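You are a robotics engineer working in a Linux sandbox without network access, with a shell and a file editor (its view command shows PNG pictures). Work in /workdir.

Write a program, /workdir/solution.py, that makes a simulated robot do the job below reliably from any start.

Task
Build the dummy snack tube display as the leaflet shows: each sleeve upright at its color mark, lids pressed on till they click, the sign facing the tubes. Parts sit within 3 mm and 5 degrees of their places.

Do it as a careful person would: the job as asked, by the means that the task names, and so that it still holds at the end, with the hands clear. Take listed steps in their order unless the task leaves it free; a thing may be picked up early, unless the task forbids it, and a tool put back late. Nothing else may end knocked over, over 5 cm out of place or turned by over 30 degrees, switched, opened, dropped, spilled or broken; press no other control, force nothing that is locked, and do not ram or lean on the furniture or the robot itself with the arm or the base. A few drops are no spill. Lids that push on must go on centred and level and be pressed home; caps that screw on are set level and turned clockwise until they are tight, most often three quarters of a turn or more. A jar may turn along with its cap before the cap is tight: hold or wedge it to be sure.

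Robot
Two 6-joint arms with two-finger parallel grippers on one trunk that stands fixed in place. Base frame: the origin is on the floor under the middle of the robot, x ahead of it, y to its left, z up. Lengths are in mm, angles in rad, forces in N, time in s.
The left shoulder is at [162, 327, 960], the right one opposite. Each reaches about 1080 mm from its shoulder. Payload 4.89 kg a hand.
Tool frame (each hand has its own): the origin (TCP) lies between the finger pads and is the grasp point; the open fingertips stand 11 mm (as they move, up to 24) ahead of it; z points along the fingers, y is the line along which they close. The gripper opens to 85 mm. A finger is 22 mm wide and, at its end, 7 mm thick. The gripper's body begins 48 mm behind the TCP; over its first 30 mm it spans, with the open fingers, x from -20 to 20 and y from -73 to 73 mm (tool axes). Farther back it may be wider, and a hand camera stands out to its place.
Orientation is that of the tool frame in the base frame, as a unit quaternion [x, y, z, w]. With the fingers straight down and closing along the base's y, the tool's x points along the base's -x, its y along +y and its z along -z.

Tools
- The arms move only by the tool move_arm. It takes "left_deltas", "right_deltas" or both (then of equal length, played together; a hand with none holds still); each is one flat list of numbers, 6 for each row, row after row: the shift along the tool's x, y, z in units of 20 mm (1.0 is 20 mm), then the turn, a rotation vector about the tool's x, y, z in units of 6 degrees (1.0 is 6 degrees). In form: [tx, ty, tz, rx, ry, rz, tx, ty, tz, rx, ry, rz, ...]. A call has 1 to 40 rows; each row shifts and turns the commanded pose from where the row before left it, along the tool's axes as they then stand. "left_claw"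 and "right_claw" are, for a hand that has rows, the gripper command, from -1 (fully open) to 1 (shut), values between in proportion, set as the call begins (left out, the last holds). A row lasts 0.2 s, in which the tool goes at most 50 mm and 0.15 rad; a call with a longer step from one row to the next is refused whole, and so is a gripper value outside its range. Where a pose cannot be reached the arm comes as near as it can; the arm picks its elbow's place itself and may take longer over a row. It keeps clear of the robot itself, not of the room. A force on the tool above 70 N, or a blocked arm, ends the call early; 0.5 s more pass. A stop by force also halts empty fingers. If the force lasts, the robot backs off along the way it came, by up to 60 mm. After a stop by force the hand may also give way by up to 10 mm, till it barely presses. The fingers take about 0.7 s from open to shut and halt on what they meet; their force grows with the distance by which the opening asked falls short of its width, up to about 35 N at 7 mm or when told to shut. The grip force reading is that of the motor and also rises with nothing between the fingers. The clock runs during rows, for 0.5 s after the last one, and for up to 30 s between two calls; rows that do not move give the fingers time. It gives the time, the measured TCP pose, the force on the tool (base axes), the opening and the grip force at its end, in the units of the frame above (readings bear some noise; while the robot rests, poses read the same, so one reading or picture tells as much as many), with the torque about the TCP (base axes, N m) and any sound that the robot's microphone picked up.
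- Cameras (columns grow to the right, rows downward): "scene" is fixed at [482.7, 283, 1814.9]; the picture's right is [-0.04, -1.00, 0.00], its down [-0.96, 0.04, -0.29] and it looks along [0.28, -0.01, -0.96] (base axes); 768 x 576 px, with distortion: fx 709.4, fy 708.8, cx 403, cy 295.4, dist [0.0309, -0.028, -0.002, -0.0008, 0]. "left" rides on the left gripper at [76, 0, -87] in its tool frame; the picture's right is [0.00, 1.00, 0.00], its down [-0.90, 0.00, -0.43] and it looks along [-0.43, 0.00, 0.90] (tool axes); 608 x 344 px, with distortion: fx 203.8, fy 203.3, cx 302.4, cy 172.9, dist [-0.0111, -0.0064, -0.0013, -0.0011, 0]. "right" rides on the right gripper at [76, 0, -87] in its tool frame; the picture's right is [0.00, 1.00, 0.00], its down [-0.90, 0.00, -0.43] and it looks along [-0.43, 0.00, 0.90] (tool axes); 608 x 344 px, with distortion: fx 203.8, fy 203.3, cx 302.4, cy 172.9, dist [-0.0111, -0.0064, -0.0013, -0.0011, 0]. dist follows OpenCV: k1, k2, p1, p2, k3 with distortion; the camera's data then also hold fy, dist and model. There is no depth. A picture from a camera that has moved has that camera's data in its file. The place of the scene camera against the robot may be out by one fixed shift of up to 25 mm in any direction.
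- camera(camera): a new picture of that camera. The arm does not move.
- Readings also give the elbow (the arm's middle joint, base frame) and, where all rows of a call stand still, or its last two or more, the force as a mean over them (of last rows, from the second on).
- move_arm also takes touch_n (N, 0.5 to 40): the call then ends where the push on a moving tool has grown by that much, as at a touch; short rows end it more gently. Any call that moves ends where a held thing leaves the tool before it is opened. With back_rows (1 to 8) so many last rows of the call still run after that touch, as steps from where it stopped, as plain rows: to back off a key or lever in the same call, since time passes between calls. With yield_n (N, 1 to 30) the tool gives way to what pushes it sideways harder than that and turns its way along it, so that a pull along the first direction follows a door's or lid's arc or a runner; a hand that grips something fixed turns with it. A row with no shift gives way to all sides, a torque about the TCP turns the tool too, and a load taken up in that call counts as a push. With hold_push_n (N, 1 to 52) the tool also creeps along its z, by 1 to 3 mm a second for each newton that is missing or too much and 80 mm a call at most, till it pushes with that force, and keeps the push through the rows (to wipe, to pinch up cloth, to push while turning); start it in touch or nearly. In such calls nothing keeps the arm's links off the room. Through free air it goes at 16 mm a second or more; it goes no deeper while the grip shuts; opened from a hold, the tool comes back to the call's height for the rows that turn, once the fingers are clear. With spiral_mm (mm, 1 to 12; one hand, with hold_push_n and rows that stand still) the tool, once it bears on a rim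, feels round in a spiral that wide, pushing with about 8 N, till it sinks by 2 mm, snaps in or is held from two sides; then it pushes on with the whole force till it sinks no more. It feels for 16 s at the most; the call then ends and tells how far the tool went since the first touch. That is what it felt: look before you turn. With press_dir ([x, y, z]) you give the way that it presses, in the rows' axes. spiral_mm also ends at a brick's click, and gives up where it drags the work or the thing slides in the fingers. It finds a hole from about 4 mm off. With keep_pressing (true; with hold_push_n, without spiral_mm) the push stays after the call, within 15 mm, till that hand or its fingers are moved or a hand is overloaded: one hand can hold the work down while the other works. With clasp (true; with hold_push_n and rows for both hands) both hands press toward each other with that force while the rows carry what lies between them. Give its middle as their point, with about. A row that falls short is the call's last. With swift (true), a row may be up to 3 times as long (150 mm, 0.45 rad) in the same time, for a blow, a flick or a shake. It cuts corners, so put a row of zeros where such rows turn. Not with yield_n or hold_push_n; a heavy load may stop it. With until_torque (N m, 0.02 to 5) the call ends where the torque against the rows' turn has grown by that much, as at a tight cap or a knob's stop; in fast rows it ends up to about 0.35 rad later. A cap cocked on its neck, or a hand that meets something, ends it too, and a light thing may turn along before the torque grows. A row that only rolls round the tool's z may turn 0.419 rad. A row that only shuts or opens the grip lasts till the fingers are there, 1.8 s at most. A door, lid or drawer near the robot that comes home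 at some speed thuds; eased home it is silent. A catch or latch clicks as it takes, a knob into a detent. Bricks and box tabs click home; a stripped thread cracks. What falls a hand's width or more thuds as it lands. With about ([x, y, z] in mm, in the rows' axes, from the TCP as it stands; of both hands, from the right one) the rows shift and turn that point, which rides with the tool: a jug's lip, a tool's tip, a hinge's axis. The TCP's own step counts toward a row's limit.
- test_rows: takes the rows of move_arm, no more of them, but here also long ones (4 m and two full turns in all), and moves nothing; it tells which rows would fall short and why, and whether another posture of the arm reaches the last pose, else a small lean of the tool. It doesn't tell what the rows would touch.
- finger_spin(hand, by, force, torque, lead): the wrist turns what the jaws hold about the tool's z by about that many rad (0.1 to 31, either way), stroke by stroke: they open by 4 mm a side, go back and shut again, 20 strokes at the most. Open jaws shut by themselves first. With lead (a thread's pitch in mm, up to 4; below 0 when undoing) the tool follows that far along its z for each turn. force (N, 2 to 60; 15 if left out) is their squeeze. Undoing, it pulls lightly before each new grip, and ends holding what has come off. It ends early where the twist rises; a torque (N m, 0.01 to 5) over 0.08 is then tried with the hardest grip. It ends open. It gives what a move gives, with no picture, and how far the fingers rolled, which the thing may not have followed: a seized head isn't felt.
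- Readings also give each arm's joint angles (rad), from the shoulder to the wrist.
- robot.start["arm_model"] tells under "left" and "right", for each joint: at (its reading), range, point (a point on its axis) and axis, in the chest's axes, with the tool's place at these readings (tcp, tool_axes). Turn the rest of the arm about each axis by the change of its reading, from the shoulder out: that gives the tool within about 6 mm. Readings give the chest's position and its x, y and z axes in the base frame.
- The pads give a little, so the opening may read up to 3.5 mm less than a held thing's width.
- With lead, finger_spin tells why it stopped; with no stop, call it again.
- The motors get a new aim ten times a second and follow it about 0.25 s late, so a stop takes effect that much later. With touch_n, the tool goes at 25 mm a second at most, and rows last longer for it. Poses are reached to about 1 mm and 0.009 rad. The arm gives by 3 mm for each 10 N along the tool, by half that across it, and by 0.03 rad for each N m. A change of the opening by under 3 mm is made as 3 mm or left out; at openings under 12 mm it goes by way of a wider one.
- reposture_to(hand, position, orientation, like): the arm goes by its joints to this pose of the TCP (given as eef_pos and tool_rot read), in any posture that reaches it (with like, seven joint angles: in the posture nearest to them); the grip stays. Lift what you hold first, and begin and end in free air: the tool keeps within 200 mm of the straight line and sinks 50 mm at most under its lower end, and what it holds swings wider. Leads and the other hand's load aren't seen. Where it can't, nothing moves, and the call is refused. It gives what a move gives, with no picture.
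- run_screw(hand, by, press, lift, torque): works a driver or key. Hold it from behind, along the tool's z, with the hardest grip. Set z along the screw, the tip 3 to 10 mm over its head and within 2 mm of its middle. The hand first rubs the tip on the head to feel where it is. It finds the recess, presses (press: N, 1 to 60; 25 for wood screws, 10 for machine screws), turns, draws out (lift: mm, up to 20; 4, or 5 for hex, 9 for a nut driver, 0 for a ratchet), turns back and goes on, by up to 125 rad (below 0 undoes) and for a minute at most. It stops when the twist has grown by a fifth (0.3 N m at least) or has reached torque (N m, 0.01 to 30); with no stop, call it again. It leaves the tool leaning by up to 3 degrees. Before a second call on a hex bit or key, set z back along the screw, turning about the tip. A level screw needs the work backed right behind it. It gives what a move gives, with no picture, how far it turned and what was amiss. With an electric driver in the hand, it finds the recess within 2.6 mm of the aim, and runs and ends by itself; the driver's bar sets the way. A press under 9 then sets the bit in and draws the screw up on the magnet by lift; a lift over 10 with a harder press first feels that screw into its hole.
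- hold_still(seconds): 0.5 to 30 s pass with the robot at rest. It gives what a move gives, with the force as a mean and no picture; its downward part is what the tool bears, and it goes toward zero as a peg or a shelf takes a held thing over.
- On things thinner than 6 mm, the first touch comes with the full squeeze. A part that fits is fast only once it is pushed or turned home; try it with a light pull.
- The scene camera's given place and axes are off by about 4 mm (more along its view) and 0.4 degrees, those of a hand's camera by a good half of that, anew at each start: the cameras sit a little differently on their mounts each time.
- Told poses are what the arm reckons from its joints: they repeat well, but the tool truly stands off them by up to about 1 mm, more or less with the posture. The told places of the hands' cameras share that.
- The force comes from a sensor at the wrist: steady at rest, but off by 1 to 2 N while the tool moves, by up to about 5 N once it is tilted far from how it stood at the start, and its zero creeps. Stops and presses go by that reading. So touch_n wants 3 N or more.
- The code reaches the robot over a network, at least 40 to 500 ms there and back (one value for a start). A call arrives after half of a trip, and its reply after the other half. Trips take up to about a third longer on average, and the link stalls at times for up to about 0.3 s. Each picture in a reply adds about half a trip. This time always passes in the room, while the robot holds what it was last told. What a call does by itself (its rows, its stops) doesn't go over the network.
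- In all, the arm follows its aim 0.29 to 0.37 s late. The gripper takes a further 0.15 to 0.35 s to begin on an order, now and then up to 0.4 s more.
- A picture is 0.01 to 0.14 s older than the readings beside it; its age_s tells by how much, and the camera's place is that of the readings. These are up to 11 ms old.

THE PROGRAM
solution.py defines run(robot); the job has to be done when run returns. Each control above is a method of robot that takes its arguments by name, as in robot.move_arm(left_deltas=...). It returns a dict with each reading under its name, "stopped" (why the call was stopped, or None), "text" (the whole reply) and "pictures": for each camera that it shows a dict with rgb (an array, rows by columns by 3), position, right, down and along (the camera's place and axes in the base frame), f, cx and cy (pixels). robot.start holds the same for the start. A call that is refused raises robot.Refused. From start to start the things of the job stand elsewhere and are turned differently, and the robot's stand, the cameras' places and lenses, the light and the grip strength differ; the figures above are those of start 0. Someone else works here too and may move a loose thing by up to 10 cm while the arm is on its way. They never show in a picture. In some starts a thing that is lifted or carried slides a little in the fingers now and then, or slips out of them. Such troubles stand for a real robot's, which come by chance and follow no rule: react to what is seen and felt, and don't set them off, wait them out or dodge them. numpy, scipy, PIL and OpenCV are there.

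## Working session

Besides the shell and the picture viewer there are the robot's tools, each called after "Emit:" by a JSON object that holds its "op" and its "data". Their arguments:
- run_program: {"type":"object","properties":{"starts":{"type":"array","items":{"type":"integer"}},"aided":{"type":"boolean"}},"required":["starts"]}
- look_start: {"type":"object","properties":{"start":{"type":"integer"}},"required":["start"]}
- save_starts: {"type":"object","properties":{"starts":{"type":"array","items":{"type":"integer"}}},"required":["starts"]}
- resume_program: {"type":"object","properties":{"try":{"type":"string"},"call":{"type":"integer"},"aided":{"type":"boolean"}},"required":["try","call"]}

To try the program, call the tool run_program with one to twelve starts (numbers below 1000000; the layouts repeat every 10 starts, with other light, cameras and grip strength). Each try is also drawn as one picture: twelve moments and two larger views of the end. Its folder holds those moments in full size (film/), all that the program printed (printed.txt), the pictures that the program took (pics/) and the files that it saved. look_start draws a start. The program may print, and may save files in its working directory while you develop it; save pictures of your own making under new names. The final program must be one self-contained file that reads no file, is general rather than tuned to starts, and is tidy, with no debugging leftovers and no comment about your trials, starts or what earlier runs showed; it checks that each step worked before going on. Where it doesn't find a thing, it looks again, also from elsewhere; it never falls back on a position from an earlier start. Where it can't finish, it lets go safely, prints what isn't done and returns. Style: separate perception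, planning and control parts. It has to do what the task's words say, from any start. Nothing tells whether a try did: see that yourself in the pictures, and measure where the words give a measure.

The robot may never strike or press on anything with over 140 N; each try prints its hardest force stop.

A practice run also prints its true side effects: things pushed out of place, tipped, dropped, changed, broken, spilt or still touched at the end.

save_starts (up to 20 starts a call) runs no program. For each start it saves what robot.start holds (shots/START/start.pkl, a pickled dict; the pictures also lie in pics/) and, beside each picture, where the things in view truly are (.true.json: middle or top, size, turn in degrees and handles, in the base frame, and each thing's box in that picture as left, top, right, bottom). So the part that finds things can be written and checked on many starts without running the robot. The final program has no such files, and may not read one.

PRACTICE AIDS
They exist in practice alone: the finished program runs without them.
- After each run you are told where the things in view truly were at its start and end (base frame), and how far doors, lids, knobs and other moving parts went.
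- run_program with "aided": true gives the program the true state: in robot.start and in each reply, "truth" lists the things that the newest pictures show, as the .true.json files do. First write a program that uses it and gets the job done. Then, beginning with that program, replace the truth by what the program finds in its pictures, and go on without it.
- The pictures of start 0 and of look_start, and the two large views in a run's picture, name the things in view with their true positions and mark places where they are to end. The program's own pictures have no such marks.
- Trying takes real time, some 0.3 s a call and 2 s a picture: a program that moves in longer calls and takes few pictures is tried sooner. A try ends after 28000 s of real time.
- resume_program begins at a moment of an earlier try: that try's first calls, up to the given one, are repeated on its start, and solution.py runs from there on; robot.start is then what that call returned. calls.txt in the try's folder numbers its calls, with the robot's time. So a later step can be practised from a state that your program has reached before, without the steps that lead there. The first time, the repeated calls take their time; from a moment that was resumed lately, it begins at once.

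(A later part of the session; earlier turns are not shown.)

```bash
cd /workdir/dev; cat p0_head.py p1_see.py
```

```text
"""Builds the snack tube display: weights, cores, sleeves, lids, then the sign.

The file has five parts: the model of the things, perception, planning, control and the job.
Lengths are in mm, angles in rad, forces in N, places in the robot's base frame.
"""
import collections
import itertools
import math
from dataclasses import dataclass, field
from functools import cached_property

import cv2
import numpy as np
from scipy.sparse.csgraph import dijkstra
from scipy.spatial.transform import Rotation

# ======================================================================================
# The things
# ======================================================================================

UP = np.array([0.0, 0.0, 1.0])
NOMINAL_TABLE_Z = 740.0
COLORS = ("green", "pink", "blue")

# The stand's x runs along it and its y from the marks to the slot. The sign is printed on its -y face.
BOXES = {"stand": (270.0, 120.0, 23.0), "sign": (200.0, 3.0, 180.0), "rest": (120.0, 56.0, 21.0),
         "leaflet": (420.0, 4.0, 297.0)}
STAND_HALF, STAND_HEIGHT = (135.0, 60.0), 23.0
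POCKET_X, POCKET_Y, POCKET_DEPTH = (-87.0, 0.0, 87.0), -14.0, 5.0
MARK_HALF, MARK_Y = (26.0, 6.5), -53.5
SLOT_HALF, SLOT_Y, SLOT_DEPTH = (101.0, 1.9), 46.05, 17.0
SIGN_HALF, SIGN_HEIGHT = 100.0, 180.0
REST_HALF, REST_HEIGHT, REST_FLOOR = (60.0, 28.0), 21.0, 5.0
LEAFLET_LEAN = math.radians(30)

DISC_HEIGHT, KNOB_RADIUS, KNOB_TOP_RADIUS = 9.5, 11.0, 9.4
CORE_TOP_RADIUS, CORE_TAPER = 21.8, 2.5
SLEEVE_BORE, SLEEVE_BAND = 24.3, 6.5


@dataclass(frozen=True)
class Shape:
    """A round part: its size, where and how hard it is gripped, and how it joins the display."""
    radius: float
    height: float
    grip_width: float
    tip_height: float       # of the fingertips over the part's foot
    squeeze: float          # how far the opening asked falls short of the width
    seat: float             # of its foot over the pocket's floor, once it is home
    entry: float            # the same, where it first meets what it goes on


SHAPES = {
    "weight": Shape(27.0, 29.0, 22.0, 12.0, 22.0, 0.0, POCKET_DEPTH),
    "core": Shape(24.0, 82.5, 48.0, 52.0, 20.0, DISC_HEIGHT, 29.0),
    "sleeve": Shape(27.0, 86.0, 54.0, 56.0, 3.0, DISC_HEIGHT, DISC_HEIGHT + 82.5),
    "lid": Shape(29.35, 14.5, 59.0, 2.0, 7.0, DISC_HEIGHT + 74.0, DISC_HEIGHT + 86.0),
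}


def wrap(angle):
    return (angle + np.pi) % (2 * np.pi) - np.pi


def unit(v):
    return v / np.maximum(np.linalg.norm(v, axis=-1, keepdims=True), 1e-9)


def heading(angle):
    return np.array([math.cos(angle), math.sin(angle), 0.0])


def turn_z(angle):
    c, s = math.cos(angle), math.sin(angle)
    return np.array([[c, -s, 0.0], [s, c, 0.0], [0.0, 0.0, 1.0]])


def turn(vector):
    return Rotation.from_rotvec(vector).as_matrix()


@dataclass(frozen=True, eq=False)
class Frame:
    """A place and its axes (the columns of R)."""
    p: np.ndarray
    R: np.ndarray = field(default_factory=lambda: np.eye(3))

    def __matmul__(self, other):
        axes = self.R @ other.R     # squared up, as rounding errors would grow from fit to fit
        return Frame(self.p + self.R @ other.p, 1.5 * axes - 0.5 * axes @ axes.T @ axes)

    def inverse(self):
        return Frame(-self.R.T @ self.p, self.R.T)

    def to_world(self, points):
        return np.asarray(points, float) @ self.R.T + self.p

    def to_local(self, points):
        return (np.asarray(points, float) - self.p) @ self.R

    def shifted(self, by):
        return Frame(self.p + by, self.R)

    def turned(self, vector, about):
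        """Turned by a rotation vector in the base's axes about a point."""
        spin = turn(vector)
        return Frame(about + spin @ (self.p - about), spin @ self.R)

    def carry(self, balls):
        """Balls (x, y, z, radius) given in this frame, in the base's."""
        return np.c_[self.to_world(balls[:, :3]), balls[:, 3]]

    @property
    def yaw(self):
        return math.atan2(self.R[1, 0], self.R[0, 0])

    @property
    def tilt(self):
        return math.acos(np.clip(self.R[2, 2], -1, 1))


ORIGIN = Frame(np.zeros(3))


def angle_between(a, b):
    return Rotation.from_matrix(a.R.T @ b.R).magnitude()


def standing(x, y, z, yaw=0.0):
    return Frame(np.array([x, y, z], float), turn_z(yaw))


def grid(*axes):
    return np.stack(np.meshgrid(*axes, indexing="ij"), -1).reshape(-1, len(axes)).astype(float)


HAND_CAMERA = Frame(np.array([75.7, 0.0, -87.0]), turn([0, -0.4453, 0]) @ turn_z(np.pi / 2))    # in the tool frame


def fingertip_reach(opening):
    """How far the fingertips stand ahead of the TCP; they swing on a parallel linkage."""
    return math.sqrt(57.5 ** 2 - (opening / 2 - 5.7) ** 2) - 33.0


def hand_balls(opening):
    """The hand as balls (x, y, z, radius) in the tool frame."""
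    half, tip = opening / 2, fingertip_reach(opening)
    balls = []
    for side in (-1, 1):
        for x in (-7.0, 0.0, 7.0):
            balls += [(x, side * (half + 3.7), tip - back, 4.0) for back in (4, 11, 18, 26)]
        balls += [(x, side * (half + 7.5), tip - 16, 4.5) for x in (-6.0, 6.0)]
        for x in (-6.0, 6.0):
            balls += [(x, side * (half + 8), tip - 27, 7.5), (x, side * (half + 10), tip - 40, 9.5),
                      (x, side * (half + 22), tip - 51, 9.5)]
        for share in (0.3, 0.65, 1.0):
            z = (tip - 51) * (1 - share) - 84 * share
            balls += [(x, side * ((half + 22) * (1 - share) + 52 * share), z, 12.0) for x in (-8.0, 8.0)]
        balls += [(x, side * (half + 7), tip - 45, 7.5) for x in (-12.0, 12.0)]
        balls += [(x, side * (half / 2 + 10), (tip - 105) / 2, 9.0) for x in (-11.0, 11.0)]
        balls += [(x, side * 10, -62.0, 13.0) for x in (-8.0, 8.0)] + [(0.0, side * 22, -82.0, 22.0)]
    balls += [(0.0, 0.0, -105.0, 41.0), (0.0, 0.0, -140.0, 46.0)]
    balls += [(82.0, 0.0, -97.0, 22.0), (55.0, 0.0, -112.0, 12.0)]
    balls += [(-48.0, y, z, 22.0) for y in (-15.0, 15.0) for z in (-112.0, -132.0)]
    return np.array(balls)


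@dataclass(eq=False)
class Thing:
    """Something on the table. Its frame's origin is the middle of its foot."""
    kind: str
    frame: Frame
    error: float = 30.0     # how well its place is known
    votes: np.ndarray = field(default_factory=lambda: np.zeros(len(COLORS)))

    @property
    def color(self):
        """A sleeve's colour, once enough of its side has been seen."""
        return COLORS[self.votes.argmax()] if self.votes.max() > 5 + 0.7 * self.votes.sum() else None

    @property
    def upright(self):
        return self.frame.tilt < 0.1

    @property
    def half(self):
        """Half of its size along its own axes."""
        if self.kind in SHAPES:
            shape = SHAPES[self.kind]
            return np.array([shape.radius, shape.radius, shape.height / 2])
        return np.array(BOXES[self.kind]) / 2

    @property
    def centre(self):
        return self.frame.to_world(self.half[2] * UP)

    def surface(self):
        """Points that span its hull."""
        if self.kind in SHAPES:
            angles = np.arange(20) * np.pi / 10
            ring = np.stack([np.cos(angles), np.sin(angles), 0 * angles], 1)
            levels = [(self.half[0], 0.0), (self.half[0], 2 * self.half[2])]
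            if self.kind == "weight":
                levels[1:] = [(self.half[0], DISC_HEIGHT), (KNOB_RADIUS, 2 * self.half[2])]
            return self.frame.to_world(np.vstack([radius * ring + z * UP for radius, z in levels]))
        shares = np.linspace(-1, 1, 7)
        grid = np.stack(np.meshgrid(shares, (-1, 1), shares + 1), -1).reshape(-1, 3)
        return self.frame.to_world(grid * self.half)

    def distance(self, points):
        """How far points lie outside of it."""
        local = self.frame.to_local(points)
        if self.kind not in SHAPES:
            gaps = [np.abs(local - self.half[2] * UP) - self.half]
        else:
            across, pieces = np.hypot(local[..., 0], local[..., 1]), [(self.half[0], self.half[2])]
            if self.kind == "weight":
                pieces = [(self.half[0], DISC_HEIGHT / 2), (KNOB_RADIUS, self.half[2])]
            gaps = [np.stack([across - radius, np.abs(local[..., 2] - half) - half], -1) for radius, half in pieces]
        return np.minimum.reduce([np.linalg.norm(np.maximum(gap, 0), axis=-1) + np.minimum(gap.max(-1), 0)
                                  for gap in gaps])


def resting(kind, place, yaw=0.0, tilt=0.0):
    """The frame of a thing that rests with its middle over a place, its top tilted toward its +y."""
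    thing = Thing(kind, Frame(np.zeros(3), turn_z(yaw) @ turn([-tilt, 0, 0])))
    return thing.frame.shifted(place - np.r_[thing.centre[:2], thing.surface()[:, 2].min()])

# ======================================================================================
# Perception
# ======================================================================================

ANY_TINT = (0.0, 0.0, 0.0)
BRIGHT = (0.58, 0.58, 0.58)
DARK = (-0.58, -0.58, -0.58)
YELLOW = (0.41, 0.41, -0.82)
WARM = (0.71, 0.0, -0.71)
PINK = (0.71, -0.71, 0.0)
HUES = {"yellow": (42, 72, 0.18), "wood": (16, 54, 0.24), "green": (85, 170, 0.3), "pink": (300, 358, 0.3),
        "blue": (198, 245, 0.35)}     # from, to (degrees) and the least saturation
SLIVER = 0.015      # the angle under which a face's two edges run together


def camera_frame(picture):
    axes = np.array([picture["right"], picture["down"], picture["along"]], float).T
    return Frame(np.array(picture["position"], float), Rotation.from_matrix(axes).as_matrix())


@dataclass
class Calibration:
    """A camera's true frame in the told one, and by how much what it shows may still be out."""
    slack: float
    correction: Frame = ORIGIN


class View:
    """One picture with its camera."""

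    def __init__(self, picture, calibration):
        self.told, self.calibration = camera_frame(picture), calibration
        self.frame = self.told @ calibration.correction
        self.focal = np.array([picture["f"], picture.get("fy", picture["f"])], float)
        self.middle = np.array([picture["cx"], picture["cy"]], float)
        self.dist = np.array(picture.get("dist", np.zeros(5)), float)
        self.rgb = cv2.GaussianBlur(np.asarray(picture["rgb"], np.float32), (0, 0), 0.6)
        self.size = np.array(self.rgb.shape[1::-1])
        self.robot_depth = np.full(self.rgb.shape[:2], np.inf, np.float32)

    @cached_property
    def colors(self):
        """For each name of a colour, the pixels that have it."""
        hue, saturation, value = cv2.split(cv2.cvtColor(self.rgb / 255, cv2.COLOR_RGB2HSV))
        grey = saturation < 0.3
        dull = value[grey & (value > 0.1) & (value < 0.62) & np.isinf(self.robot_depth)]
        table = np.median(dull) if dull.size else 0.4
        found = {name: (hue > low) & (hue < high) & (saturation > least) & (value > 0.12)
                 for name, (low, high, least) in HUES.items()}
        glaring = value > 0.92
        found["wood"] &= (hue < 42) | (glaring & (saturation < 0.5))
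        found["yellow"] &= (saturation > 0.5) | (value > 0.75)
        wood, white = found["wood"], grey & (value > 1.5 * table)
        bore = (wood & (value < 1.6 * table)) | (value < 0.5 * table)
        found.update({"grey": grey, "pale": grey & (value > 1.05 * table), "white": white, "table": grey & ~white,
                      "lit wood": wood & (value > table), "no wood": ~wood,
                      "tube": np.logical_or.reduce([found[name] for name in COLORS] + [bore]),
                      "print": found["pink"] | found["yellow"] | wood})
        return found

    @cached_property
    def grain(self):
        """How clearly the picture changes along one direction, as the cosine and sine of twice its angle."""
        dx, dy = (cv2.Sobel(self.rgb, cv2.CV_32F, *order) / 8 for order in ((1, 0), (0, 1)))
        xx, yy, xy = (cv2.GaussianBlur(product.sum(-1), (0, 0), 0.8) for product in (dx * dx, dy * dy, dx * dy))
        return np.stack([xx - yy, 2 * xy], -1) / (xx + yy + 10.0 ** 2)[..., None]

    def lens(self, local):
        """Pixels of points given in the camera's frame."""
        flat = local[..., :2] / np.maximum(local[..., 2:], 5.0)
        x, y = flat[..., 0], flat[..., 1]
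        k1, k2, p1, p2, k3 = self.dist
        r2 = np.minimum(x * x + y * y, 4.0)
        gain = 1 + r2 * (k1 + r2 * (k2 + r2 * k3))
        near = r2 < 4.0
        bent = np.stack([x * gain + near * (2 * p1 * x * y + p2 * (r2 + 2 * x * x)),
                         y * gain + near * (p1 * (r2 + 2 * y * y) + 2 * p2 * x * y)], -1)
        return bent * self.focal + self.middle

    def pixels(self, points):
        return self.lens(self.frame.to_local(points))

    def error(self, places):
        """How well this picture tells the place of what stands there."""
        rays = self.frame.p - places
        return self.calibration.slack + 0.7 * (rays ** 2).sum(-1) / (self.focal[0] * np.maximum(rays[..., 2], 10))

    def inside(self, pixels, margin=2):
        return ((pixels >= margin) & (pixels <= self.size - 1 - margin)).all(-1)

    def at(self, image, pixels):
        """An image's values at the nearest pixels."""
        whole = np.clip(np.rint(pixels), 0, self.size - 1).astype(int)
        return image[whole[..., 1], whole[..., 0]]

    def _cover(self, depth, points, distance):
        local = self.frame.to_local(points)
        local = local[local[:, 2] > 10]
        if len(local) >= 3:
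            hull = cv2.convexHull(np.rint(np.clip(self.lens(local), -4000, 4000)).astype(np.int32))
            x, y, w, h = cv2.boundingRect(hull)
            window = depth[max(y, 0):max(y + h, 0), max(x, 0):max(x + w, 0)]
            if window.size:
                mask = np.zeros(window.shape, np.uint8)
                cv2.fillConvexPoly(mask, hull - (max(x, 0), max(y, 0)), 1)
                window[(mask > 0) & (window > distance)] = distance

    def mask_robot(self, balls):
        """Marks what the robot hides, given as balls (x, y, z, radius)."""
        angles = np.arange(10) * np.pi / 5
        for *centre, radius in balls:
            ray = centre - self.frame.p
            if np.linalg.norm(ray) > radius + 10:
                side = unit(np.cross(ray, self.frame.R[:, 0]))
                ring = np.outer(np.cos(angles), side) + np.outer(np.sin(angles), unit(np.cross(ray, side)))
                self._cover(self.robot_depth, centre + 1.08 * radius * ring, 0.0)

    def depth_of(self, things):
        """For each pixel, how far away the robot or the nearest of these things is."""
        depth = self.robot_depth.copy()
        for thing in things:
            if thing.kind != "stand":
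                self._cover(depth, thing.surface(), np.linalg.norm(thing.centre - self.frame.p))
        return cv2.erode(depth, np.ones((5, 5), np.uint8))

    def unhidden(self, local, depth):
        pixels = self.lens(local)
        return (self.inside(pixels) & (local[..., 2] > 20)
                & (np.linalg.norm(local, axis=-1) < self.at(depth, pixels)))
< truncated lines 358-400 >
...concatenate(column, axis=1) for column in zip(*columns)))

    def first(self, keep):
        """The kept points of the first eye."""
        return Outline(*(value[0][keep] for value in vars(self).values()))


def ring_edge(eyes, count, radius, z, upper, lower, tint, crease=None, below=None):
    """A round edge between two faces, whose normals rise by the given degrees.

    The tint holds where the edge is a contour. Where both faces are in sight, the edge is left
    out unless its upper side's tint is given as the crease, and the face below is no mere sliver.
    """
    angles = (np.arange(count) + 0.5) * 2 * np.pi / count
    radial = np.stack([np.cos(angles), np.sin(angles), 0 * angles], 1)
    points = radius * radial + z * UP
    rays = eyes[:, None] - points

    def normal(degrees):
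        return math.cos(math.radians(degrees)) * radial + math.sin(math.radians(degrees)) * UP

    over, under = (rays * normal(upper)).sum(-1), (rays * normal(lower)).sum(-1)
    both, in_sight = (over > 0) & (under > 0), (over > 0) != (under > 0)
    if crease:
        in_sight |= both & (under * (below or 1e3) > SLIVER * (rays ** 2).sum(-1))
    middle = (upper + lower) / 2
    return (points, np.cross(UP, radial), np.where(both[..., None], normal(middle - 90), normal(middle)),
            np.where(both[..., None], crease or tint, tint), in_sight)


def side_edges(eyes, count, radius, low, high, tint):
    """The two lines along which a cylinder's side turns away from the eye."""
    distance = np.hypot(eyes[:, 0], eyes[:, 1])
    spread = np.arccos(np.clip(radius / np.maximum(distance, 1e-6), 0, 1))
    angles = np.arctan2(eyes[:, 1], eyes[:, 0])[:, None] + spread[:, None] * np.repeat([-1, 1], count)
    radial = np.stack([np.cos(angles), np.sin(angles), 0 * angles], -1)
    heights = np.tile(low + (high - low) * (np.arange(count) + 0.5) / count, 2)
    in_sight = np.broadcast_to((distance > 1.3 * radius)[:, None], angles.shape)
    return radius * radial + heights[:, None] * UP, UP, radial, tint, in_sight


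def line_edge(eyes, spacing, a, b, outward, tint, face=UP, unless=None):
    """A straight edge of a face. It is left out where the face across it (unless) shows as a sliver."""
    a, b, face = np.array(a, float), np.array(b, float), np.array(face, float)
    count = max(1, round((np.linalg.norm(b - a) - 4) / spacing))
    points = (a + b) / 2 + np.outer((np.arange(count) + 0.5) / count - 0.5, b - a - 4 * unit(b - a))
    rays = eyes[:, None] - points
    in_sight = unit(rays) @ face > 0.08
    if unless:
        width = (rays @ np.array(outward, float)) * unless / (rays ** 2).sum(-1)
        in_sight &= (width < 0) | (width > SLIVER)
    return points, unit(b - a), np.array(outward, float), tint, in_sight


def rectangle_edges(eyes, spacing, middle, half, z, tint, sides=(0, 1, 2, 3), unless=None):
    corners = [(middle[0] + sx * half[0], middle[1] + sy * half[1], z)
               for sx, sy in ((-1, -1), (1, -1), (1, 1), (-1, 1), (-1, -1))]
    outward = [(0, -1, 0), (1, 0, 0), (0, 1, 0), (-1, 0, 0)]
    return [line_edge(eyes, spacing, corners[i], corners[i + 1], outward[i], tint, unless=unless) for i in sides]


def face_edges(eyes, spacing, kind, side, tint):
    """The edges of a card's front (side -1) or back, the bottom one first."""
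    width, thickness, height = BOXES[kind]
    corners = [(x * width / 2, side * thickness / 2, z * height) for x, z in ((-1, 0), (1, 0), (1, 1), (-1, 1), (-1, 0))]
    outward = [(0, 0, -1), (1, 0, 0), (0, 0, 1), (-1, 0, 0)]
    return [line_edge(eyes, spacing, a, b, out, tint, (0, side, 0)) for a, b, out in zip(corners, corners[1:], outward)]


def outline(kind, eyes, density=1.0):
    """The edges of a kind of thing, as seen from each of some places in its own frame."""
    n, spacing = round(64 * density), 3.0 / density
    if kind in SHAPES:
        radius, top = SHAPES[kind].radius, SHAPES[kind].height
    if kind == "weight":
        pieces = [ring_edge(eyes, n, radius, DISC_HEIGHT, 90, 0, ANY_TINT, ANY_TINT),
                  ring_edge(eyes, n // 2, KNOB_TOP_RADIUS, top, 90, 40, ANY_TINT, ANY_TINT),
                  side_edges(eyes, n // 16, KNOB_RADIUS, DISC_HEIGHT, top - 3, ANY_TINT)]
    elif kind == "core":
        pieces = [ring_edge(eyes, n, CORE_TOP_RADIUS, top, 90, 30, WARM, ANY_TINT),
                  ring_edge(eyes, n, radius, top - CORE_TAPER, 30, 0, WARM, BRIGHT, top),
                  ring_edge(eyes, n, radius, 0.0, 0, -90, WARM),
                  side_edges(eyes, n // 4, radius, 0.0, top - CORE_TAPER, WARM)]
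    elif kind == "sleeve":
        pieces = [ring_edge(eyes, n, radius, top, 90, 0, ANY_TINT, ANY_TINT),
                  ring_edge(eyes, n, SLEEVE_BORE, top, 90, 90, DARK, DARK),
                  ring_edge(eyes, n, radius - 0.8, SLEEVE_BAND, 0, 0, DARK, DARK, top),
                  side_edges(eyes, n // 4, radius, SLEEVE_BAND, top, ANY_TINT)]
    elif kind == "lid":
        pieces = [ring_edge(eyes, n, radius, top, 90, 0, YELLOW, BRIGHT, top),
                  ring_edge(eyes, n, radius, 0.0, 0, -90, YELLOW),
                  side_edges(eyes, n // 16, radius, 0.0, top, YELLOW)]
    elif kind == "stand":
        pieces = rectangle_edges(eyes, spacing, (0, 0), STAND_HALF, STAND_HEIGHT, BRIGHT, unless=STAND_HEIGHT)
        pieces += rectangle_edges(eyes, spacing, (0, SLOT_Y), SLOT_HALF, STAND_HEIGHT, DARK)
        for x in POCKET_X:
            pieces += rectangle_edges(eyes, spacing, (x, MARK_Y), MARK_HALF, STAND_HEIGHT, DARK, (1, 2, 3))
    elif kind == "leaflet":
        pieces = face_edges(eyes, 3 * spacing, kind, -1, BRIGHT)
    elif kind == "sign":
        pieces = face_edges(eyes, spacing, kind, -1, PINK) + face_edges(eyes, spacing, kind, 1, ANY_TINT)
        pieces += rectangle_edges(eyes, spacing, (0, 0), (SIGN_HALF, BOXES[kind][1] / 2), SIGN_HEIGHT, BRIGHT, (0, 2))
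    elif kind == "rest":
        pieces = rectangle_edges(eyes, spacing, (0, 0), REST_HALF, REST_HEIGHT, WARM)
        pieces = [piece[:4] + (piece[4] & (piece[0][:, 1] * eyes[:, 1:2] > -3000),) for piece in pieces]
        for side in (-1, 1):
            pieces += [(piece[0] + REST_FLOOR * UP,) + piece[1:4] + (piece[4] | (np.abs(unit(eyes)[:, 1:2]) < 0.1),)
                       for piece in face_edges(eyes, 2 * spacing, "sign", side, ANY_TINT)[1:]]
    return Outline.joined(pieces)


class Sighting:
    """The edges of one thing in one view, found near where they are expected."""

    def __init__(self, view, kind, depth):
        self.view, self.kind, self.depth = view, kind, depth

    def search(self, pose, reach):
        """The pose is the thing's frame in the camera's."""
        edges = outline(self.kind, pose.inverse().p[None])
        edges = edges.first(edges.in_sight[0] & self.view.unhidden(pose.to_world(edges.points[0]), self.depth))
        self.points = edges.points
        pixels = self.view.lens(pose.to_world(edges.points))
        normals = unit(self.view.lens(pose.to_world(edges.points + 0.2 * edges.tangents)) - pixels)[:, ::-1] * [1, -1]
        out = self.view.lens(pose.to_world(edges.points + 0.2 * edges.outward)) - pixels
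        self.normals = normals * np.where((normals * out).sum(1) < 0, -1, 1)[:, None]
        offsets = strengths = brighter = np.zeros(0)
        if len(pixels):
            offsets, strengths, brighter = self.view.find_edges(pixels, self.normals, edges.tints, reach)
        self.glow = np.tanh(brighter / 30)
        self.found = pixels + offsets[:, None] * self.normals
        self.trust = strengths ** 2 / (strengths ** 2 + 12.0 ** 2)

    def errors(self, pose, glow=0.0):
        """In pixels along the normals. Bright things look wider by the glow."""
        return ((self.view.lens(pose.to_world(self.points)) - self.found) * self.normals).sum(1) + glow * self.glow


@dataclass
class Fit:
    values: np.ndarray
    spread: np.ndarray      # what is left of each value's uncertainty
    match: float            # the share of the edges in sight that were found where they belong
    count: int


def adjust(sightings, model, spread, reaches=(4.0, 2.5, 1.5, 1.5), start=None):
    """Fits values, each near zero within its spread, so that the edges meet those in the pictures.

    For the values, the model gives each sighting's (pose, glow).
    """
    spread = np.array(spread, float)
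    values = np.zeros(len(spread)) if start is None else np.array(start, float)

    def errors(at):
        return np.concatenate([s.errors(*placed) for s, placed in zip(sightings, model(at))])

    for reach in reaches:
        for sighting, (pose, _) in zip(sightings, model(values)):
            sighting.search(pose, reach)
        trust, error = np.concatenate([s.trust for s in sightings]), errors(values)
        slopes = np.stack([(errors(values + 0.01 * step) - error) * 100 for step in np.diag(spread)], 1)
        move = np.zeros(len(spread))
        for scale in np.array([0.6, 0.4, 0.3, 0.3]) * reach:
            weights = 1.5 * trust / (1 + ((error + slopes @ move) / scale) ** 2) ** 2
            information = slopes.T @ (weights[:, None] * slopes) + np.eye(len(spread))
            move = -np.linalg.solve(information, slopes.T @ (weights * error) + values / spread)
        values = values + move * spread
    match = (trust * (np.abs(errors(values)) < 0.8)).sum() / max(len(trust), 1)
    return Fit(values, spread * np.sqrt(np.diag(np.linalg.inv(information))), match, len(trust))


@dataclass
class Probe:
    """Points of a thing, in its own frame, that show a colour, if they are seen from their side."""
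    points: np.ndarray
    color: str
    facing: tuple = (0, 0, 0)
    least_cosine: float = -1.0


def probes(kind):
    if kind == "stand":
        around = np.r_[grid((-152, 152), (-40, 0, 40), [12]), grid((-110, -40, 40, 110), (-77, 77), [12])]
        return [Probe(grid((-128, -44, 44, 128), (-38, 0, 32), [STAND_HEIGHT]), "white"), Probe(around, "table")]
    if kind == "leaflet":
        row = np.linspace(-198, 198, 9)
        return [Probe(np.r_[grid(row, [0], [12]), grid((-200, 200), [0], (60, 110, 160, 210))], "white"),
                Probe(np.r_[grid(row, [-10], [-12]), grid((-224, 224), [0], (10, 40))], "table")]
    if kind == "rest":
        around = np.r_[grid((-74, 74), (-20, 20), [12]), grid((-45, 0, 45), (-44, 44), [12])]
        halves = [Probe(grid((-52, -18, 18, 52), [18 * side], [REST_HEIGHT]), "wood", (0, side, 0), -0.03)
                  for side in (-1, 1)]
        return halves + [Probe(around, "no wood"),
                         Probe(grid((-88, 0, 88), [0], (35, 100, 170)), "print", (0, -1, 0), 0.15),
                         Probe(grid((-88, 0, 88), [0], (35, 100, 170)), "grey", (0, 1, 0), 0.15)]
    radius, top = SHAPES[kind].radius, SHAPES[kind].height
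    ring = 0.7 * radius * np.array([heading(angle) for angle in np.arange(6) * np.pi / 3])
    if kind == "weight":
        return [Probe(ring + DISC_HEIGHT * UP, "pale")]
    color = {"core": "lit wood", "sleeve": "tube", "lid": "yellow"}[kind]
    return [Probe(np.r_[ring + (top - 3) * UP, ring + 0.4 * top * UP], color)]


def color_scores(view, kind, places, axes, depth):
    """For each place, how well the picture's colours suit a thing that stands there with these axes."""
    scores = np.ones(len(places))
    for probe in probes(kind):
        local = view.frame.to_local(places[:, None] + probe.points @ axes.T)
        seen = view.unhidden(local, depth)
        share = ((view.at(view.colors[probe.color], view.lens(local)) & seen).sum(1)
                 / np.maximum(seen.sum(1), 0.6 * len(probe.points)))
        scores *= np.where(unit(view.frame.p - places) @ (axes @ probe.facing) > probe.least_cosine, share, 1.0)
    return scores


def edge_scores(view, kind, places, axes, depth):
    """The same for the directions of the picture's edges. Also gives the share of the outline in sight."""
    scores, shares = [], []
    for some in np.array_split(places, len(places) // 1500 + 1):
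        edges = outline(kind, (view.frame.p - some) @ axes, 0.4)
        local = view.frame.to_local(some[:, None] + edges.points @ axes.T)
        pixels = view.lens(local)
        x, y = np.moveaxis(unit(view.lens(local + 0.3 * edges.tangents @ (axes.T @ view.frame.R)) - pixels), -1, 0)
        seen = edges.in_sight & view.unhidden(local, depth)
        grain = view.at(view.grain, pixels)
        agreement = ((y * y - x * x) * grain[..., 0] - 2 * x * y * grain[..., 1]) * seen
        count = np.maximum(edges.in_sight.sum(1), 1)
        scores.append(agreement.sum(1) / np.maximum(seen.sum(1), 0.6 * count))
        shares.append(seen.sum(1) / count)
    return np.concatenate(scores), np.concatenate(shares)


def find(view, kind, ground, depth, tilt=0.0, count=4):
    """The likeliest frames of a kind of thing that rests on some of the ground's points, with their scores."""
    is_round = kind in SHAPES
    step = {"leaflet": 0.04, "stand": 0.07, "rest": 0.1}.get(kind, 0.17)
    yaws = [0.0] if is_round and abs(math.sin(tilt)) < 0.1 else np.arange(0, 2 * np.pi, step)
    pixels = view.pixels(ground + Thing(kind, resting(kind, np.zeros(3), 0.0, tilt)).centre)
    nearby = cv2.blur(view.colors[probes(kind)[0].color].astype(np.float32), (21, 21))
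    ground = ground[view.inside(pixels, -20) & (view.at(nearby, pixels) > 0.1)]
    tries = []
    for yaw in yaws:
        origin = resting(kind, np.zeros(3), yaw, tilt)
        colors = color_scores(view, kind, ground + origin.p, origin.R, depth)
        likely = colors > 0.35
        edges = edge_scores(view, kind, ground[likely] + origin.p, origin.R, depth)[0]
        tries.append(np.c_[colors[likely] * (0.2 + edges), ground[likely], np.full(len(edges), yaw)])
    tries = np.vstack(tries)
    found = []
    while len(tries) and len(found) < count:
        best = tries[tries[:, 0].argmax()]
        tries = tries[np.linalg.norm(tries[:, 1:3] - best[1:3], axis=1) > (30 if is_round else 70)]
        found.append(climb(view, kind, best[1:4], best[4], tilt, depth, len(yaws) > 1 and step))
    return sorted(found, key=lambda pair: -pair[0])


def climb(view, kind, place, yaw, tilt, depth, yaw_step):
    """Betters a rough place and yaw on ever finer grids. Returns (score, frame)."""
    turns = (0, np.pi) if kind in ("stand", "rest") else (0,)
    for size in (4.0, 2.0, 1.0) if kind not in SHAPES else (1.5, 0.7):
        places, tries = place + grid(*[np.arange(-3, 4) * size] * 2, [0]), []
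        for angle in yaw + np.add.outer(turns, np.arange(-3, 4) * yaw_step * size / 8 if yaw_step else [0]).ravel():
            origin = resting(kind, np.zeros(3), angle, tilt)
            scores = (edge_scores(view, kind, places + origin.p, origin.R, depth)[0]
                      * np.sqrt(color_scores(view, kind, places + origin.p, origin.R, depth)))
            tries.append((scores.max(), scores.argmax(), angle))
        score, index, yaw = max(tries)
        place = places[index]
    return score, resting(kind, place, yaw, tilt)
```

```bash
cd /workdir/dev; sed -n 125,180p p1_see.py; cat p1_world.py
```

```text
        return cv2.erode(depth, np.ones((5, 5), np.uint8))

    def unhidden(self, local, depth):
        pixels = self.lens(local)
        return (self.inside(pixels) & (local[..., 2] > 20)
                & (np.linalg.norm(local, axis=-1) < self.at(depth, pixels)))

    def find_edges(self, pixels, normals, tints, reach):
        """Looks along each normal for an edge whose inner side has more of the tint.

        Returns the edges' offsets in pixels, their strengths and how much brighter their inner sides are.
        """
        steps = np.arange(-math.ceil(2 * reach) - 2, math.ceil(2 * reach) + 3) / 2
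        along = normals[:, ::-1] * [1, -1]
        profile = 0.0
        for aside in (-1.0, 0.0, 1.0):
            samples = (pixels + aside * along)[:, None] + steps[:, None] * normals[:, None]
            profile = profile + cv2.remap(self.rgb, samples.astype(np.float32), None, cv2.INTER_CUBIC,
                                          borderMode=cv2.BORDER_REPLICATE) / 3
        fall = profile[:, :-2] - profile[:, 2:]
        contrast = np.linalg.norm(fall, axis=-1)
        tinted = np.maximum(np.einsum("nsc,nc->ns", fall, tints) - 1.0, 0)
        strength = np.where(tints.any(1)[:, None], np.sqrt(tinted * contrast), contrast)
        before, here, after = strength[:, :-2], strength[:, 1:-1], strength[:, 2:]
        places = steps[2:-2]
        merit = np.where((here >= before) & (here > after) & (here > 4),
                         np.sqrt(np.abs(here)) * np.exp(-(places / reach) ** 2), 0)
        rows, best = np.arange(len(pixels)), merit.argmax(1)
        a, b, c = before[rows, best], here[rows, best], after[rows, best]
        offsets = places[best] + 0.25 * np.clip((c - a) / np.maximum(2 * b - a - c, 1e-6), -1, 1)
        return offsets, np.where(merit[rows, best] > 0, b, 0.0), fall[rows, best + 1].mean(-1)


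@dataclass
class Outline:
    """Points on a thing's edges in its own frame, each with the edge's direction, the way out
    of the thing, the tint of its inner side and whether it is in sight."""
    points: np.ndarray
    tangents: np.ndarray
    outward: np.ndarray
    tints: np.ndarray
    in_sight: np.ndarray

    @staticmethod
    def joined(pieces):
        """Each piece is a tuple of the five fields, broadcast to (eyes, points)."""
        columns = [[np.broadcast_to(value, piece[4].shape + (3,)) for value in piece[:4]] + [piece[4]]
                   for piece in pieces]
        return Outline(*(np.concatenate(column, axis=1) for column in zip(*columns)))

    def first(self, keep):
        """The kept points of the first eye."""
        return Outline(*(value[0][keep] for value in vars(self).values()))


def ring_edge(eyes, count, radius, z, upper, lower, tint, crease=None, below=None):


def small_motion(values):
    return Frame(np.array(values[:3], float), turn(values[3:6]))


def refit(sightings, frame, pivot, spread, reaches=(4.0, 2.5, 1.5, 1.5)):
    """Fits a thing's frame to its edges. Returns the frame and the fit.

    The spread tells how far it may shift along and turn about the pivot's axes, and the glow.
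    """
    free = np.flatnonzero(spread)

    def placed(values):
        full = np.zeros(7)
        full[free] = values
        return pivot @ small_motion(full) @ pivot.inverse() @ frame, full[6]

    def model(values):
        moved, glow = placed(values)
        return [(sighting.view.frame.inverse() @ moved, glow) for sighting in sightings]

    fit = adjust(sightings, model, np.array(spread, float)[free], reaches)
    return placed(fit.values)[0], fit


def rate(view, kind, frame, depth):
    """How well a thing with this frame suits the picture, and the share of its outline that is in sight."""
    edges, share = edge_scores(view, kind, frame.p[None], frame.R, depth)
    return edges[0] * math.sqrt(color_scores(view, kind, frame.p[None], frame.R, depth)[0]), share[0]


def facing_pixels(view, frame, points, normals, depth, least_cosine=0.08):
    """The pixels of those of a thing's points that are in sight and face the camera."""
    local = view.frame.to_local(frame.to_world(points))
    facing = (unit(frame.to_local(view.frame.p) - points) * normals).sum(-1) > least_cosine
    return view.lens(local[view.unhidden(local, depth) & facing])


def color_counts(view, frame, points, normals, depth):
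    """How many of those show each of the sleeves' colours."""
    pixels = facing_pixels(view, frame, points, normals, depth)
    return np.array([view.at(view.colors[name], pixels).sum() for name in COLORS], float)


def side_colors(view, sleeve, depth, heights=(20, 35, 50, 65, 75)):
    normals = np.array([heading(angle) for angle in np.arange(36) * np.pi / 18 for _ in heights])
    points = SHAPES["sleeve"].radius * normals + np.outer(np.tile(heights, 36), UP)
    return color_counts(view, sleeve.frame, points, normals, depth)


FOUND = 0.6         # the least score of a thing that is found anew
STILL_THERE = 0.42  # the least score of a thing that is seen where it is expected


class World:
    """What is known of the table, kept up to date from the pictures."""

    def __init__(self):
        self.table_z = NOMINAL_TABLE_Z
        self.cameras = {"scene": Calibration(30.0), "left": Calibration(2.5), "right": Calibration(2.5)}
        self.stand = self.leaflet = self.rest = self.sign = None
        self.marks = None               # the colour at each pocket
        self.loose = []                 # the parts that are not yet in the display
        self.stacks = ([], [], [])      # the parts at each pocket, from the bottom up
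        self.held = None
        self.last_seen = None           # the place of the part that was last missed
        self.trodden = []               # places on which things have stood: the table spans them

    def things(self, without=()):
        every = [self.stand, self.leaflet, self.rest, self.sign, *self.loose, *itertools.chain(*self.stacks)]
        return [thing for thing in every if thing and thing is not self.held and thing not in without]

    def lacking(self, kind):
        """How many parts of a kind are unaccounted for."""
        return 3 - sum(thing.kind == kind for thing in itertools.chain(self.loose, *self.stacks))

    def is_complete(self):
        return self.stand and self.sign and not any(self.lacking(kind) for kind in SHAPES)

    def pocket(self, index):
        """The middle of a pocket's floor."""
        return self.stand.frame.to_world([POCKET_X[index], POCKET_Y, STAND_HEIGHT - POCKET_DEPTH])

    def seat(self, index, kind):
        """Where the foot of the next part at a pocket belongs: centred on the part that is there."""
        stack = self.stacks[index]
        middle = stack[-1].frame.p if stack else self.pocket(index)
        return np.r_[middle[:2], self.pocket(index)[2] + SHAPES[kind].seat]

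    def slot(self):
        """The frame of the sign once it is home."""
        return self.stand.frame @ Frame(np.array([0.0, SLOT_Y, STAND_HEIGHT - SLOT_DEPTH]))

    def ground(self, step, near=None, within=750.0):
        """A grid of points on the table's plane, or on the stand where that is."""
        if near is None and self.stand is None:
            return grid(np.arange(350, 1200, step), np.arange(-1150, 1150, step), [self.table_z])
        middle = (self.stand.frame.p if near is None else near)[:2]
        offsets = grid(*[np.arange(-within, within, step)] * 2)
        offsets = offsets[np.linalg.norm(offsets, axis=1) < within]
        points = np.c_[middle + offsets, np.full(len(offsets), self.table_z)]
        if self.stand:
            points[self.stand.distance(points + UP) < 0, 2] += STAND_HEIGHT
        return points

    def move_stand(self, frame):
        """The parts in the display go along."""
        change = frame @ self.stand.frame.inverse()
        for thing in [self.stand, *itertools.chain(*self.stacks)]:
            thing.frame = change @ thing.frame

    # ---- finding what is not known

    def survey(self, view, near=None, within=750.0):
        """Looks for all that is unaccounted for."""
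        if self.stand is None:
            self.stand = self._find_one(view, "stand", self.ground(8.0))
            if self.stand is None:
                return
        if self.leaflet is None:
            self.leaflet = self._find_one(view, "leaflet", self.ground(12.0, within=600.0), LEAFLET_LEAN)
        if self.rest is None and self.sign is None:
            ground = self.ground(7.0, near, within)
            self.rest = self._find_one(view, "rest", ground[ground[:, 2] < self.table_z + 1], least=0.55)
            self.sign = self.rest and Thing("sign", self.rest.frame.shifted(REST_FLOOR * UP), self.rest.error)
        self._find_parts(view, self.ground(4.0, near, within))

    def _find_one(self, view, kind, ground, tilt=0.0, least=0.65):
        found = find(view, kind, ground, view.depth_of(self.things()), tilt, 3)
        return Thing(kind, found[0][1], view.error(found[0][1].p)) if found and found[0][0] > least else None

    def _find_parts(self, view, ground):
        depth = view.depth_of(self.things())
        ground = ground[view.error(ground) < view.calibration.slack + 4.5]
        found = [(score, Thing(kind, frame, view.error(frame.p) + 1)) for kind in SHAPES if self.lacking(kind)
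                 for score, frame in find(view, kind, ground, depth, 0.0, self.lacking(kind) + 4)]
        for score, part in sorted(found, key=lambda pair: -pair[0]):
            crowded = any(thing.distance(part.centre) < 8 for thing in self.things())
            if score > FOUND and self.lacking(part.kind) and not crowded:
                self.loose.append(part)
                self.measure(view, part)
                self.trodden.append(part.frame.p)

    # ---- following what is known

    def measure(self, view, part, least_share=0.45):
        """Fits a resting part anew. Tells whether it is there, or None if too little of it is in sight."""
        depth, error = view.depth_of(self.things([part])), view.error(part.frame.p)
        if rate(view, part.kind, part.frame, depth)[1] < least_share:
            return None
        slack = 1.5 * max(min(part.error, 5.0), min(error, 5.0)) + 1
        pixels = slack * view.focal[0] / np.linalg.norm(part.centre - view.frame.p)
        frame, fit = refit([Sighting(view, part.kind, depth)], part.frame, Frame(part.centre),
                           [slack, slack, 0, 0, 0, 0 if part.upright else 0.1, 0.3], (np.clip(pixels, 3, 7), 2.5, 1.5, 1.5))
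        score, share = rate(view, part.kind, frame, depth)
        if score < STILL_THERE and (fit.match < 0.55 or error > 1.5):
            return False if share > 0.75 and score < 0.25 and fit.match < 0.45 else None
        if error <= part.error + 0.3 or np.linalg.norm(frame.p - part.frame.p) > slack:
            part.frame, part.error = frame, error
        if part.kind == "sleeve":
            part.votes = part.votes + side_colors(view, part, depth)
        return True

    def review(self, view):
        """Checks the loose parts that are well in sight and looks for those that are gone. Returns those seen."""
        seen, gone = [], []
        for part in self.loose:
            near = part is not self.held and view.error(part.frame.p) < view.calibration.slack + 4
            there = self.measure(view, part) if near else None
            if there is not None:
                (seen if there else gone).append(part)
        for part in gone:
            self.lose(part)
        for part in gone:
            self._find_parts(view, self.ground(3.0, part.centre, 150.0))
        return seen

    def lose(self, part):
        """Takes note that a loose part is no longer where it was."""
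        self.loose.remove(part)
        self.last_seen = part.centre
        if part is self.held:
            self.held = None

    def measure_stand(self, view, also=()):
        """Fits the stand anew in a hand's view, searching for it if it has been moved."""
        depth = view.depth_of(self.things() + list(also))
        for searched in (False, True):
            frame = self.stand.frame
            if searched:
                ground = grid(*[np.arange(-130, 131, 8.0)] * 2, [0]) + frame.p
                found = find(view, "stand", ground, depth, 0.0, 2)
                if not found or found[0][0] < 0.5:
                    return False
                frame = found[0][1]
            height = 1.0 if self.stand.error < 2 else 4.0
            frame, fit = refit([Sighting(view, "stand", depth)], frame, frame, [3, 3, height, 0, 0, 0.02, 0.3],
                               (6.0, 3.0, 2.0, 1.5, 1.5))
            if fit.match > 0.6 and fit.count > 50 and fit.spread[:2].max() < 0.8:
                self.move_stand(frame)
                return True
        return False

    def calibrate_hand(self, name, views):
        """Fits the stand, the table's height and the true place of a hand's camera to several views."""
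        stand = self.stand.frame
        sightings = [Sighting(view, "stand", view.depth_of(self.things())) for view in views]

        def placed(values):
            return Frame(stand.p + values[:3], turn_z(values[3]) @ stand.R)

        def model(values):
            frame, correction = placed(values), small_motion(values[4:10])
            return [((view.told @ correction @ small_motion(own)).inverse() @ frame, own[6])
                    for view, own in zip(views, values[10:].reshape(-1, 7))]

        each_view = [0.2, 0.2, 0.2, 0.0007, 0.0007, 0.0007, 0.4]
        fit = adjust(sightings, model, [6, 6, 6, 0.03, 3, 3, 3, 0.006, 0.006, 0.006] + each_view * len(views),
                     (9.0, 6.0, 3.0, 2.0, 1.5, 1.5))
        if fit.match < 0.75:
            return False
        self.cameras[name] = Calibration(0.0, small_motion(fit.values[4:10]))
        self.move_stand(placed(fit.values))
        self.stand.error, self.table_z = 0.5, self.stand.frame.p[2]
        for view in views:
            view.frame, view.calibration = view.told @ self.cameras[name].correction, self.cameras[name]
        return True

    def align_scene(self, view, stand_as_seen):
        """Corrects the scene camera, and all that it has found, by the stand's true place."""
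        shift = self.stand.frame.p - stand_as_seen
        for thing in self.things([self.stand]):
            thing.frame, thing.error = thing.frame.shifted(shift), 4.0
        rough = view.frame = view.frame.shifted(shift)
        fit = adjust([Sighting(view, "stand", view.depth_of(self.things()))],
                     lambda values: [((rough @ small_motion(values)).inverse() @ self.stand.frame, values[6])],
                     [15, 15, 15, 0.005, 0.005, 0.005, 0.3], (3.0, 2.0, 1.5))
        if fit.match > 0.5:
            view.frame = rough @ small_motion(fit.values)
        self.cameras["scene"] = view.calibration = Calibration(2.0, view.told.inverse() @ view.frame)
        for thing, tilt in [(self.leaflet, LEAFLET_LEAN), (self.rest, 0.0)] + [(part, 0.0) for part in self.loose]:
            if thing:
                ray = rough.to_local(thing.centre) @ view.frame.R.T
                place = view.frame.p + ray * (thing.centre[2] - view.frame.p[2]) / ray[2]
                thing.frame = resting(thing.kind, np.r_[place[:2], self.table_z], thing.frame.yaw, tilt)
        if self.rest:
            self.sign.frame = self.rest.frame.shifted(REST_FLOOR * UP)
        self.trodden = [thing.frame.p for thing in self.things()]

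    def read_marks(self, views):
        counts = np.zeros((3, len(COLORS)))
        for view in views:
            depth = view.depth_of(self.things())
            for index, x in enumerate(POCKET_X):
                points = grid(x + np.linspace(-20, 20, 5), MARK_Y + np.array([-2, 2]), [STAND_HEIGHT])
                counts[index] += color_counts(view, self.stand.frame, points, UP, depth)
        order = max(itertools.permutations(range(3)), key=lambda order: counts[range(3), order].sum())
        if (counts[range(3), order] > 5).sum() >= 2:
            self.marks = [COLORS[index] for index in order]
        return self.marks

    def measure_held(self, view, tool, grip):
        """The held part's frame in the tool's: the given one unless it has slid. None if it isn't seen."""
        kind, before, depth = self.held.kind, tool @ grip, view.depth_of([])
        pads = tool @ Frame(np.array([0.0, 0.0, 8.0]))

        def fitted(frame, reach):
            return refit([Sighting(view, kind, depth)], frame, pads, [2, 0.3, 2, 0.004, 0.025, 0, 0.3],
                         (reach, 2.0, 1.5, 1.5))

        def merit(pair):
            return (pair[1].match - 0.3 * np.linalg.norm(pair[0].R - before.R)
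                    - 0.004 * np.linalg.norm(pair[0].p - before.p))

        tries = [fitted(before, 3.0)]
        slides = grid(np.arange(-15, 16, 1.5), [0], np.arange(-9, 19, 1.5))
        for angle in np.radians(np.arange(-15, 16, 3)) if tries[0][1].match < 0.55 else ():
            tipped = before.turned(angle * tool.R[:, 1], pads.p)
            places = tipped.p + slides @ tool.R.T
            tries.append(fitted(Frame(places[edge_scores(view, kind, places, tipped.R, depth)[0].argmax()], tipped.R), 2.5))
        frame, fit = max(tries, key=merit)
        if fit.match < 0.28:
            return None
        same = np.linalg.norm(before.to_local(frame.p) / [1.2, 1.2, 2.2]) < 1 and angle_between(frame, before) < 0.022
        return grip if same else tool.inverse() @ frame

    def measure_placed(self, view, part):
        """Fits a part that has just been let go on the stand. Tells whether it is seen there."""
        depth = view.depth_of([thing for thing in self.things([part])
                               if np.linalg.norm((thing.frame.p - part.frame.p)[:2]) > 20])
        frame, fit = refit([Sighting(view, part.kind, depth)], part.frame, Frame(part.centre),
                           [1.5, 1.5, 1.5, 0, 0, 0, 0.3], (3.5, 2.0, 1.5, 1.5))
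        part.frame = frame
        return edge_scores(view, part.kind, frame.p[None], frame.R, depth)[0][0] > 0.35 and fit.match > 0.25

    def measure_sign(self, views):
        """Fits the upright sign to some views, turning its frame round if it faces the other way."""
        sign = self.sign
        depths = [view.depth_of(self.things([sign])) for view in views]
        points = grid(np.linspace(-85, 85, 8), [0], np.linspace(30, 170, 6))
        pinkness = 0.0
        for view, depth, side in [(*pair, side) for pair in zip(views, depths) for side in (-1, 1)]:
            pixels = facing_pixels(view, sign.frame, points, np.array([0, side, 0]), depth, 0.2)
            pinkness -= side * (view.at(view.colors["pink"], pixels).sum() - 0.25 * len(pixels))
        frame = sign.frame if pinkness >= 0 else sign.frame @ standing(0, 0, 0, np.pi)
        sightings = [Sighting(view, "sign", depth) for view, depth in zip(views, depths)]
        slack = sign.error + 2
        frame, fit = refit(sightings, frame, frame, [slack, slack, slack / 4, 0.04, slack / 400, 0.05, 0],
                           (14.0, 9.0, 5.0, 3.0, 2.0, 1.5) if slack > 4 else (6.0, 3.0, 2.0, 1.5))
        if abs(pinkness) < 4 or fit.match < 0.35 or fit.count < 60:
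            return False
        sign.frame, sign.error = frame, 1.0
        return True
```

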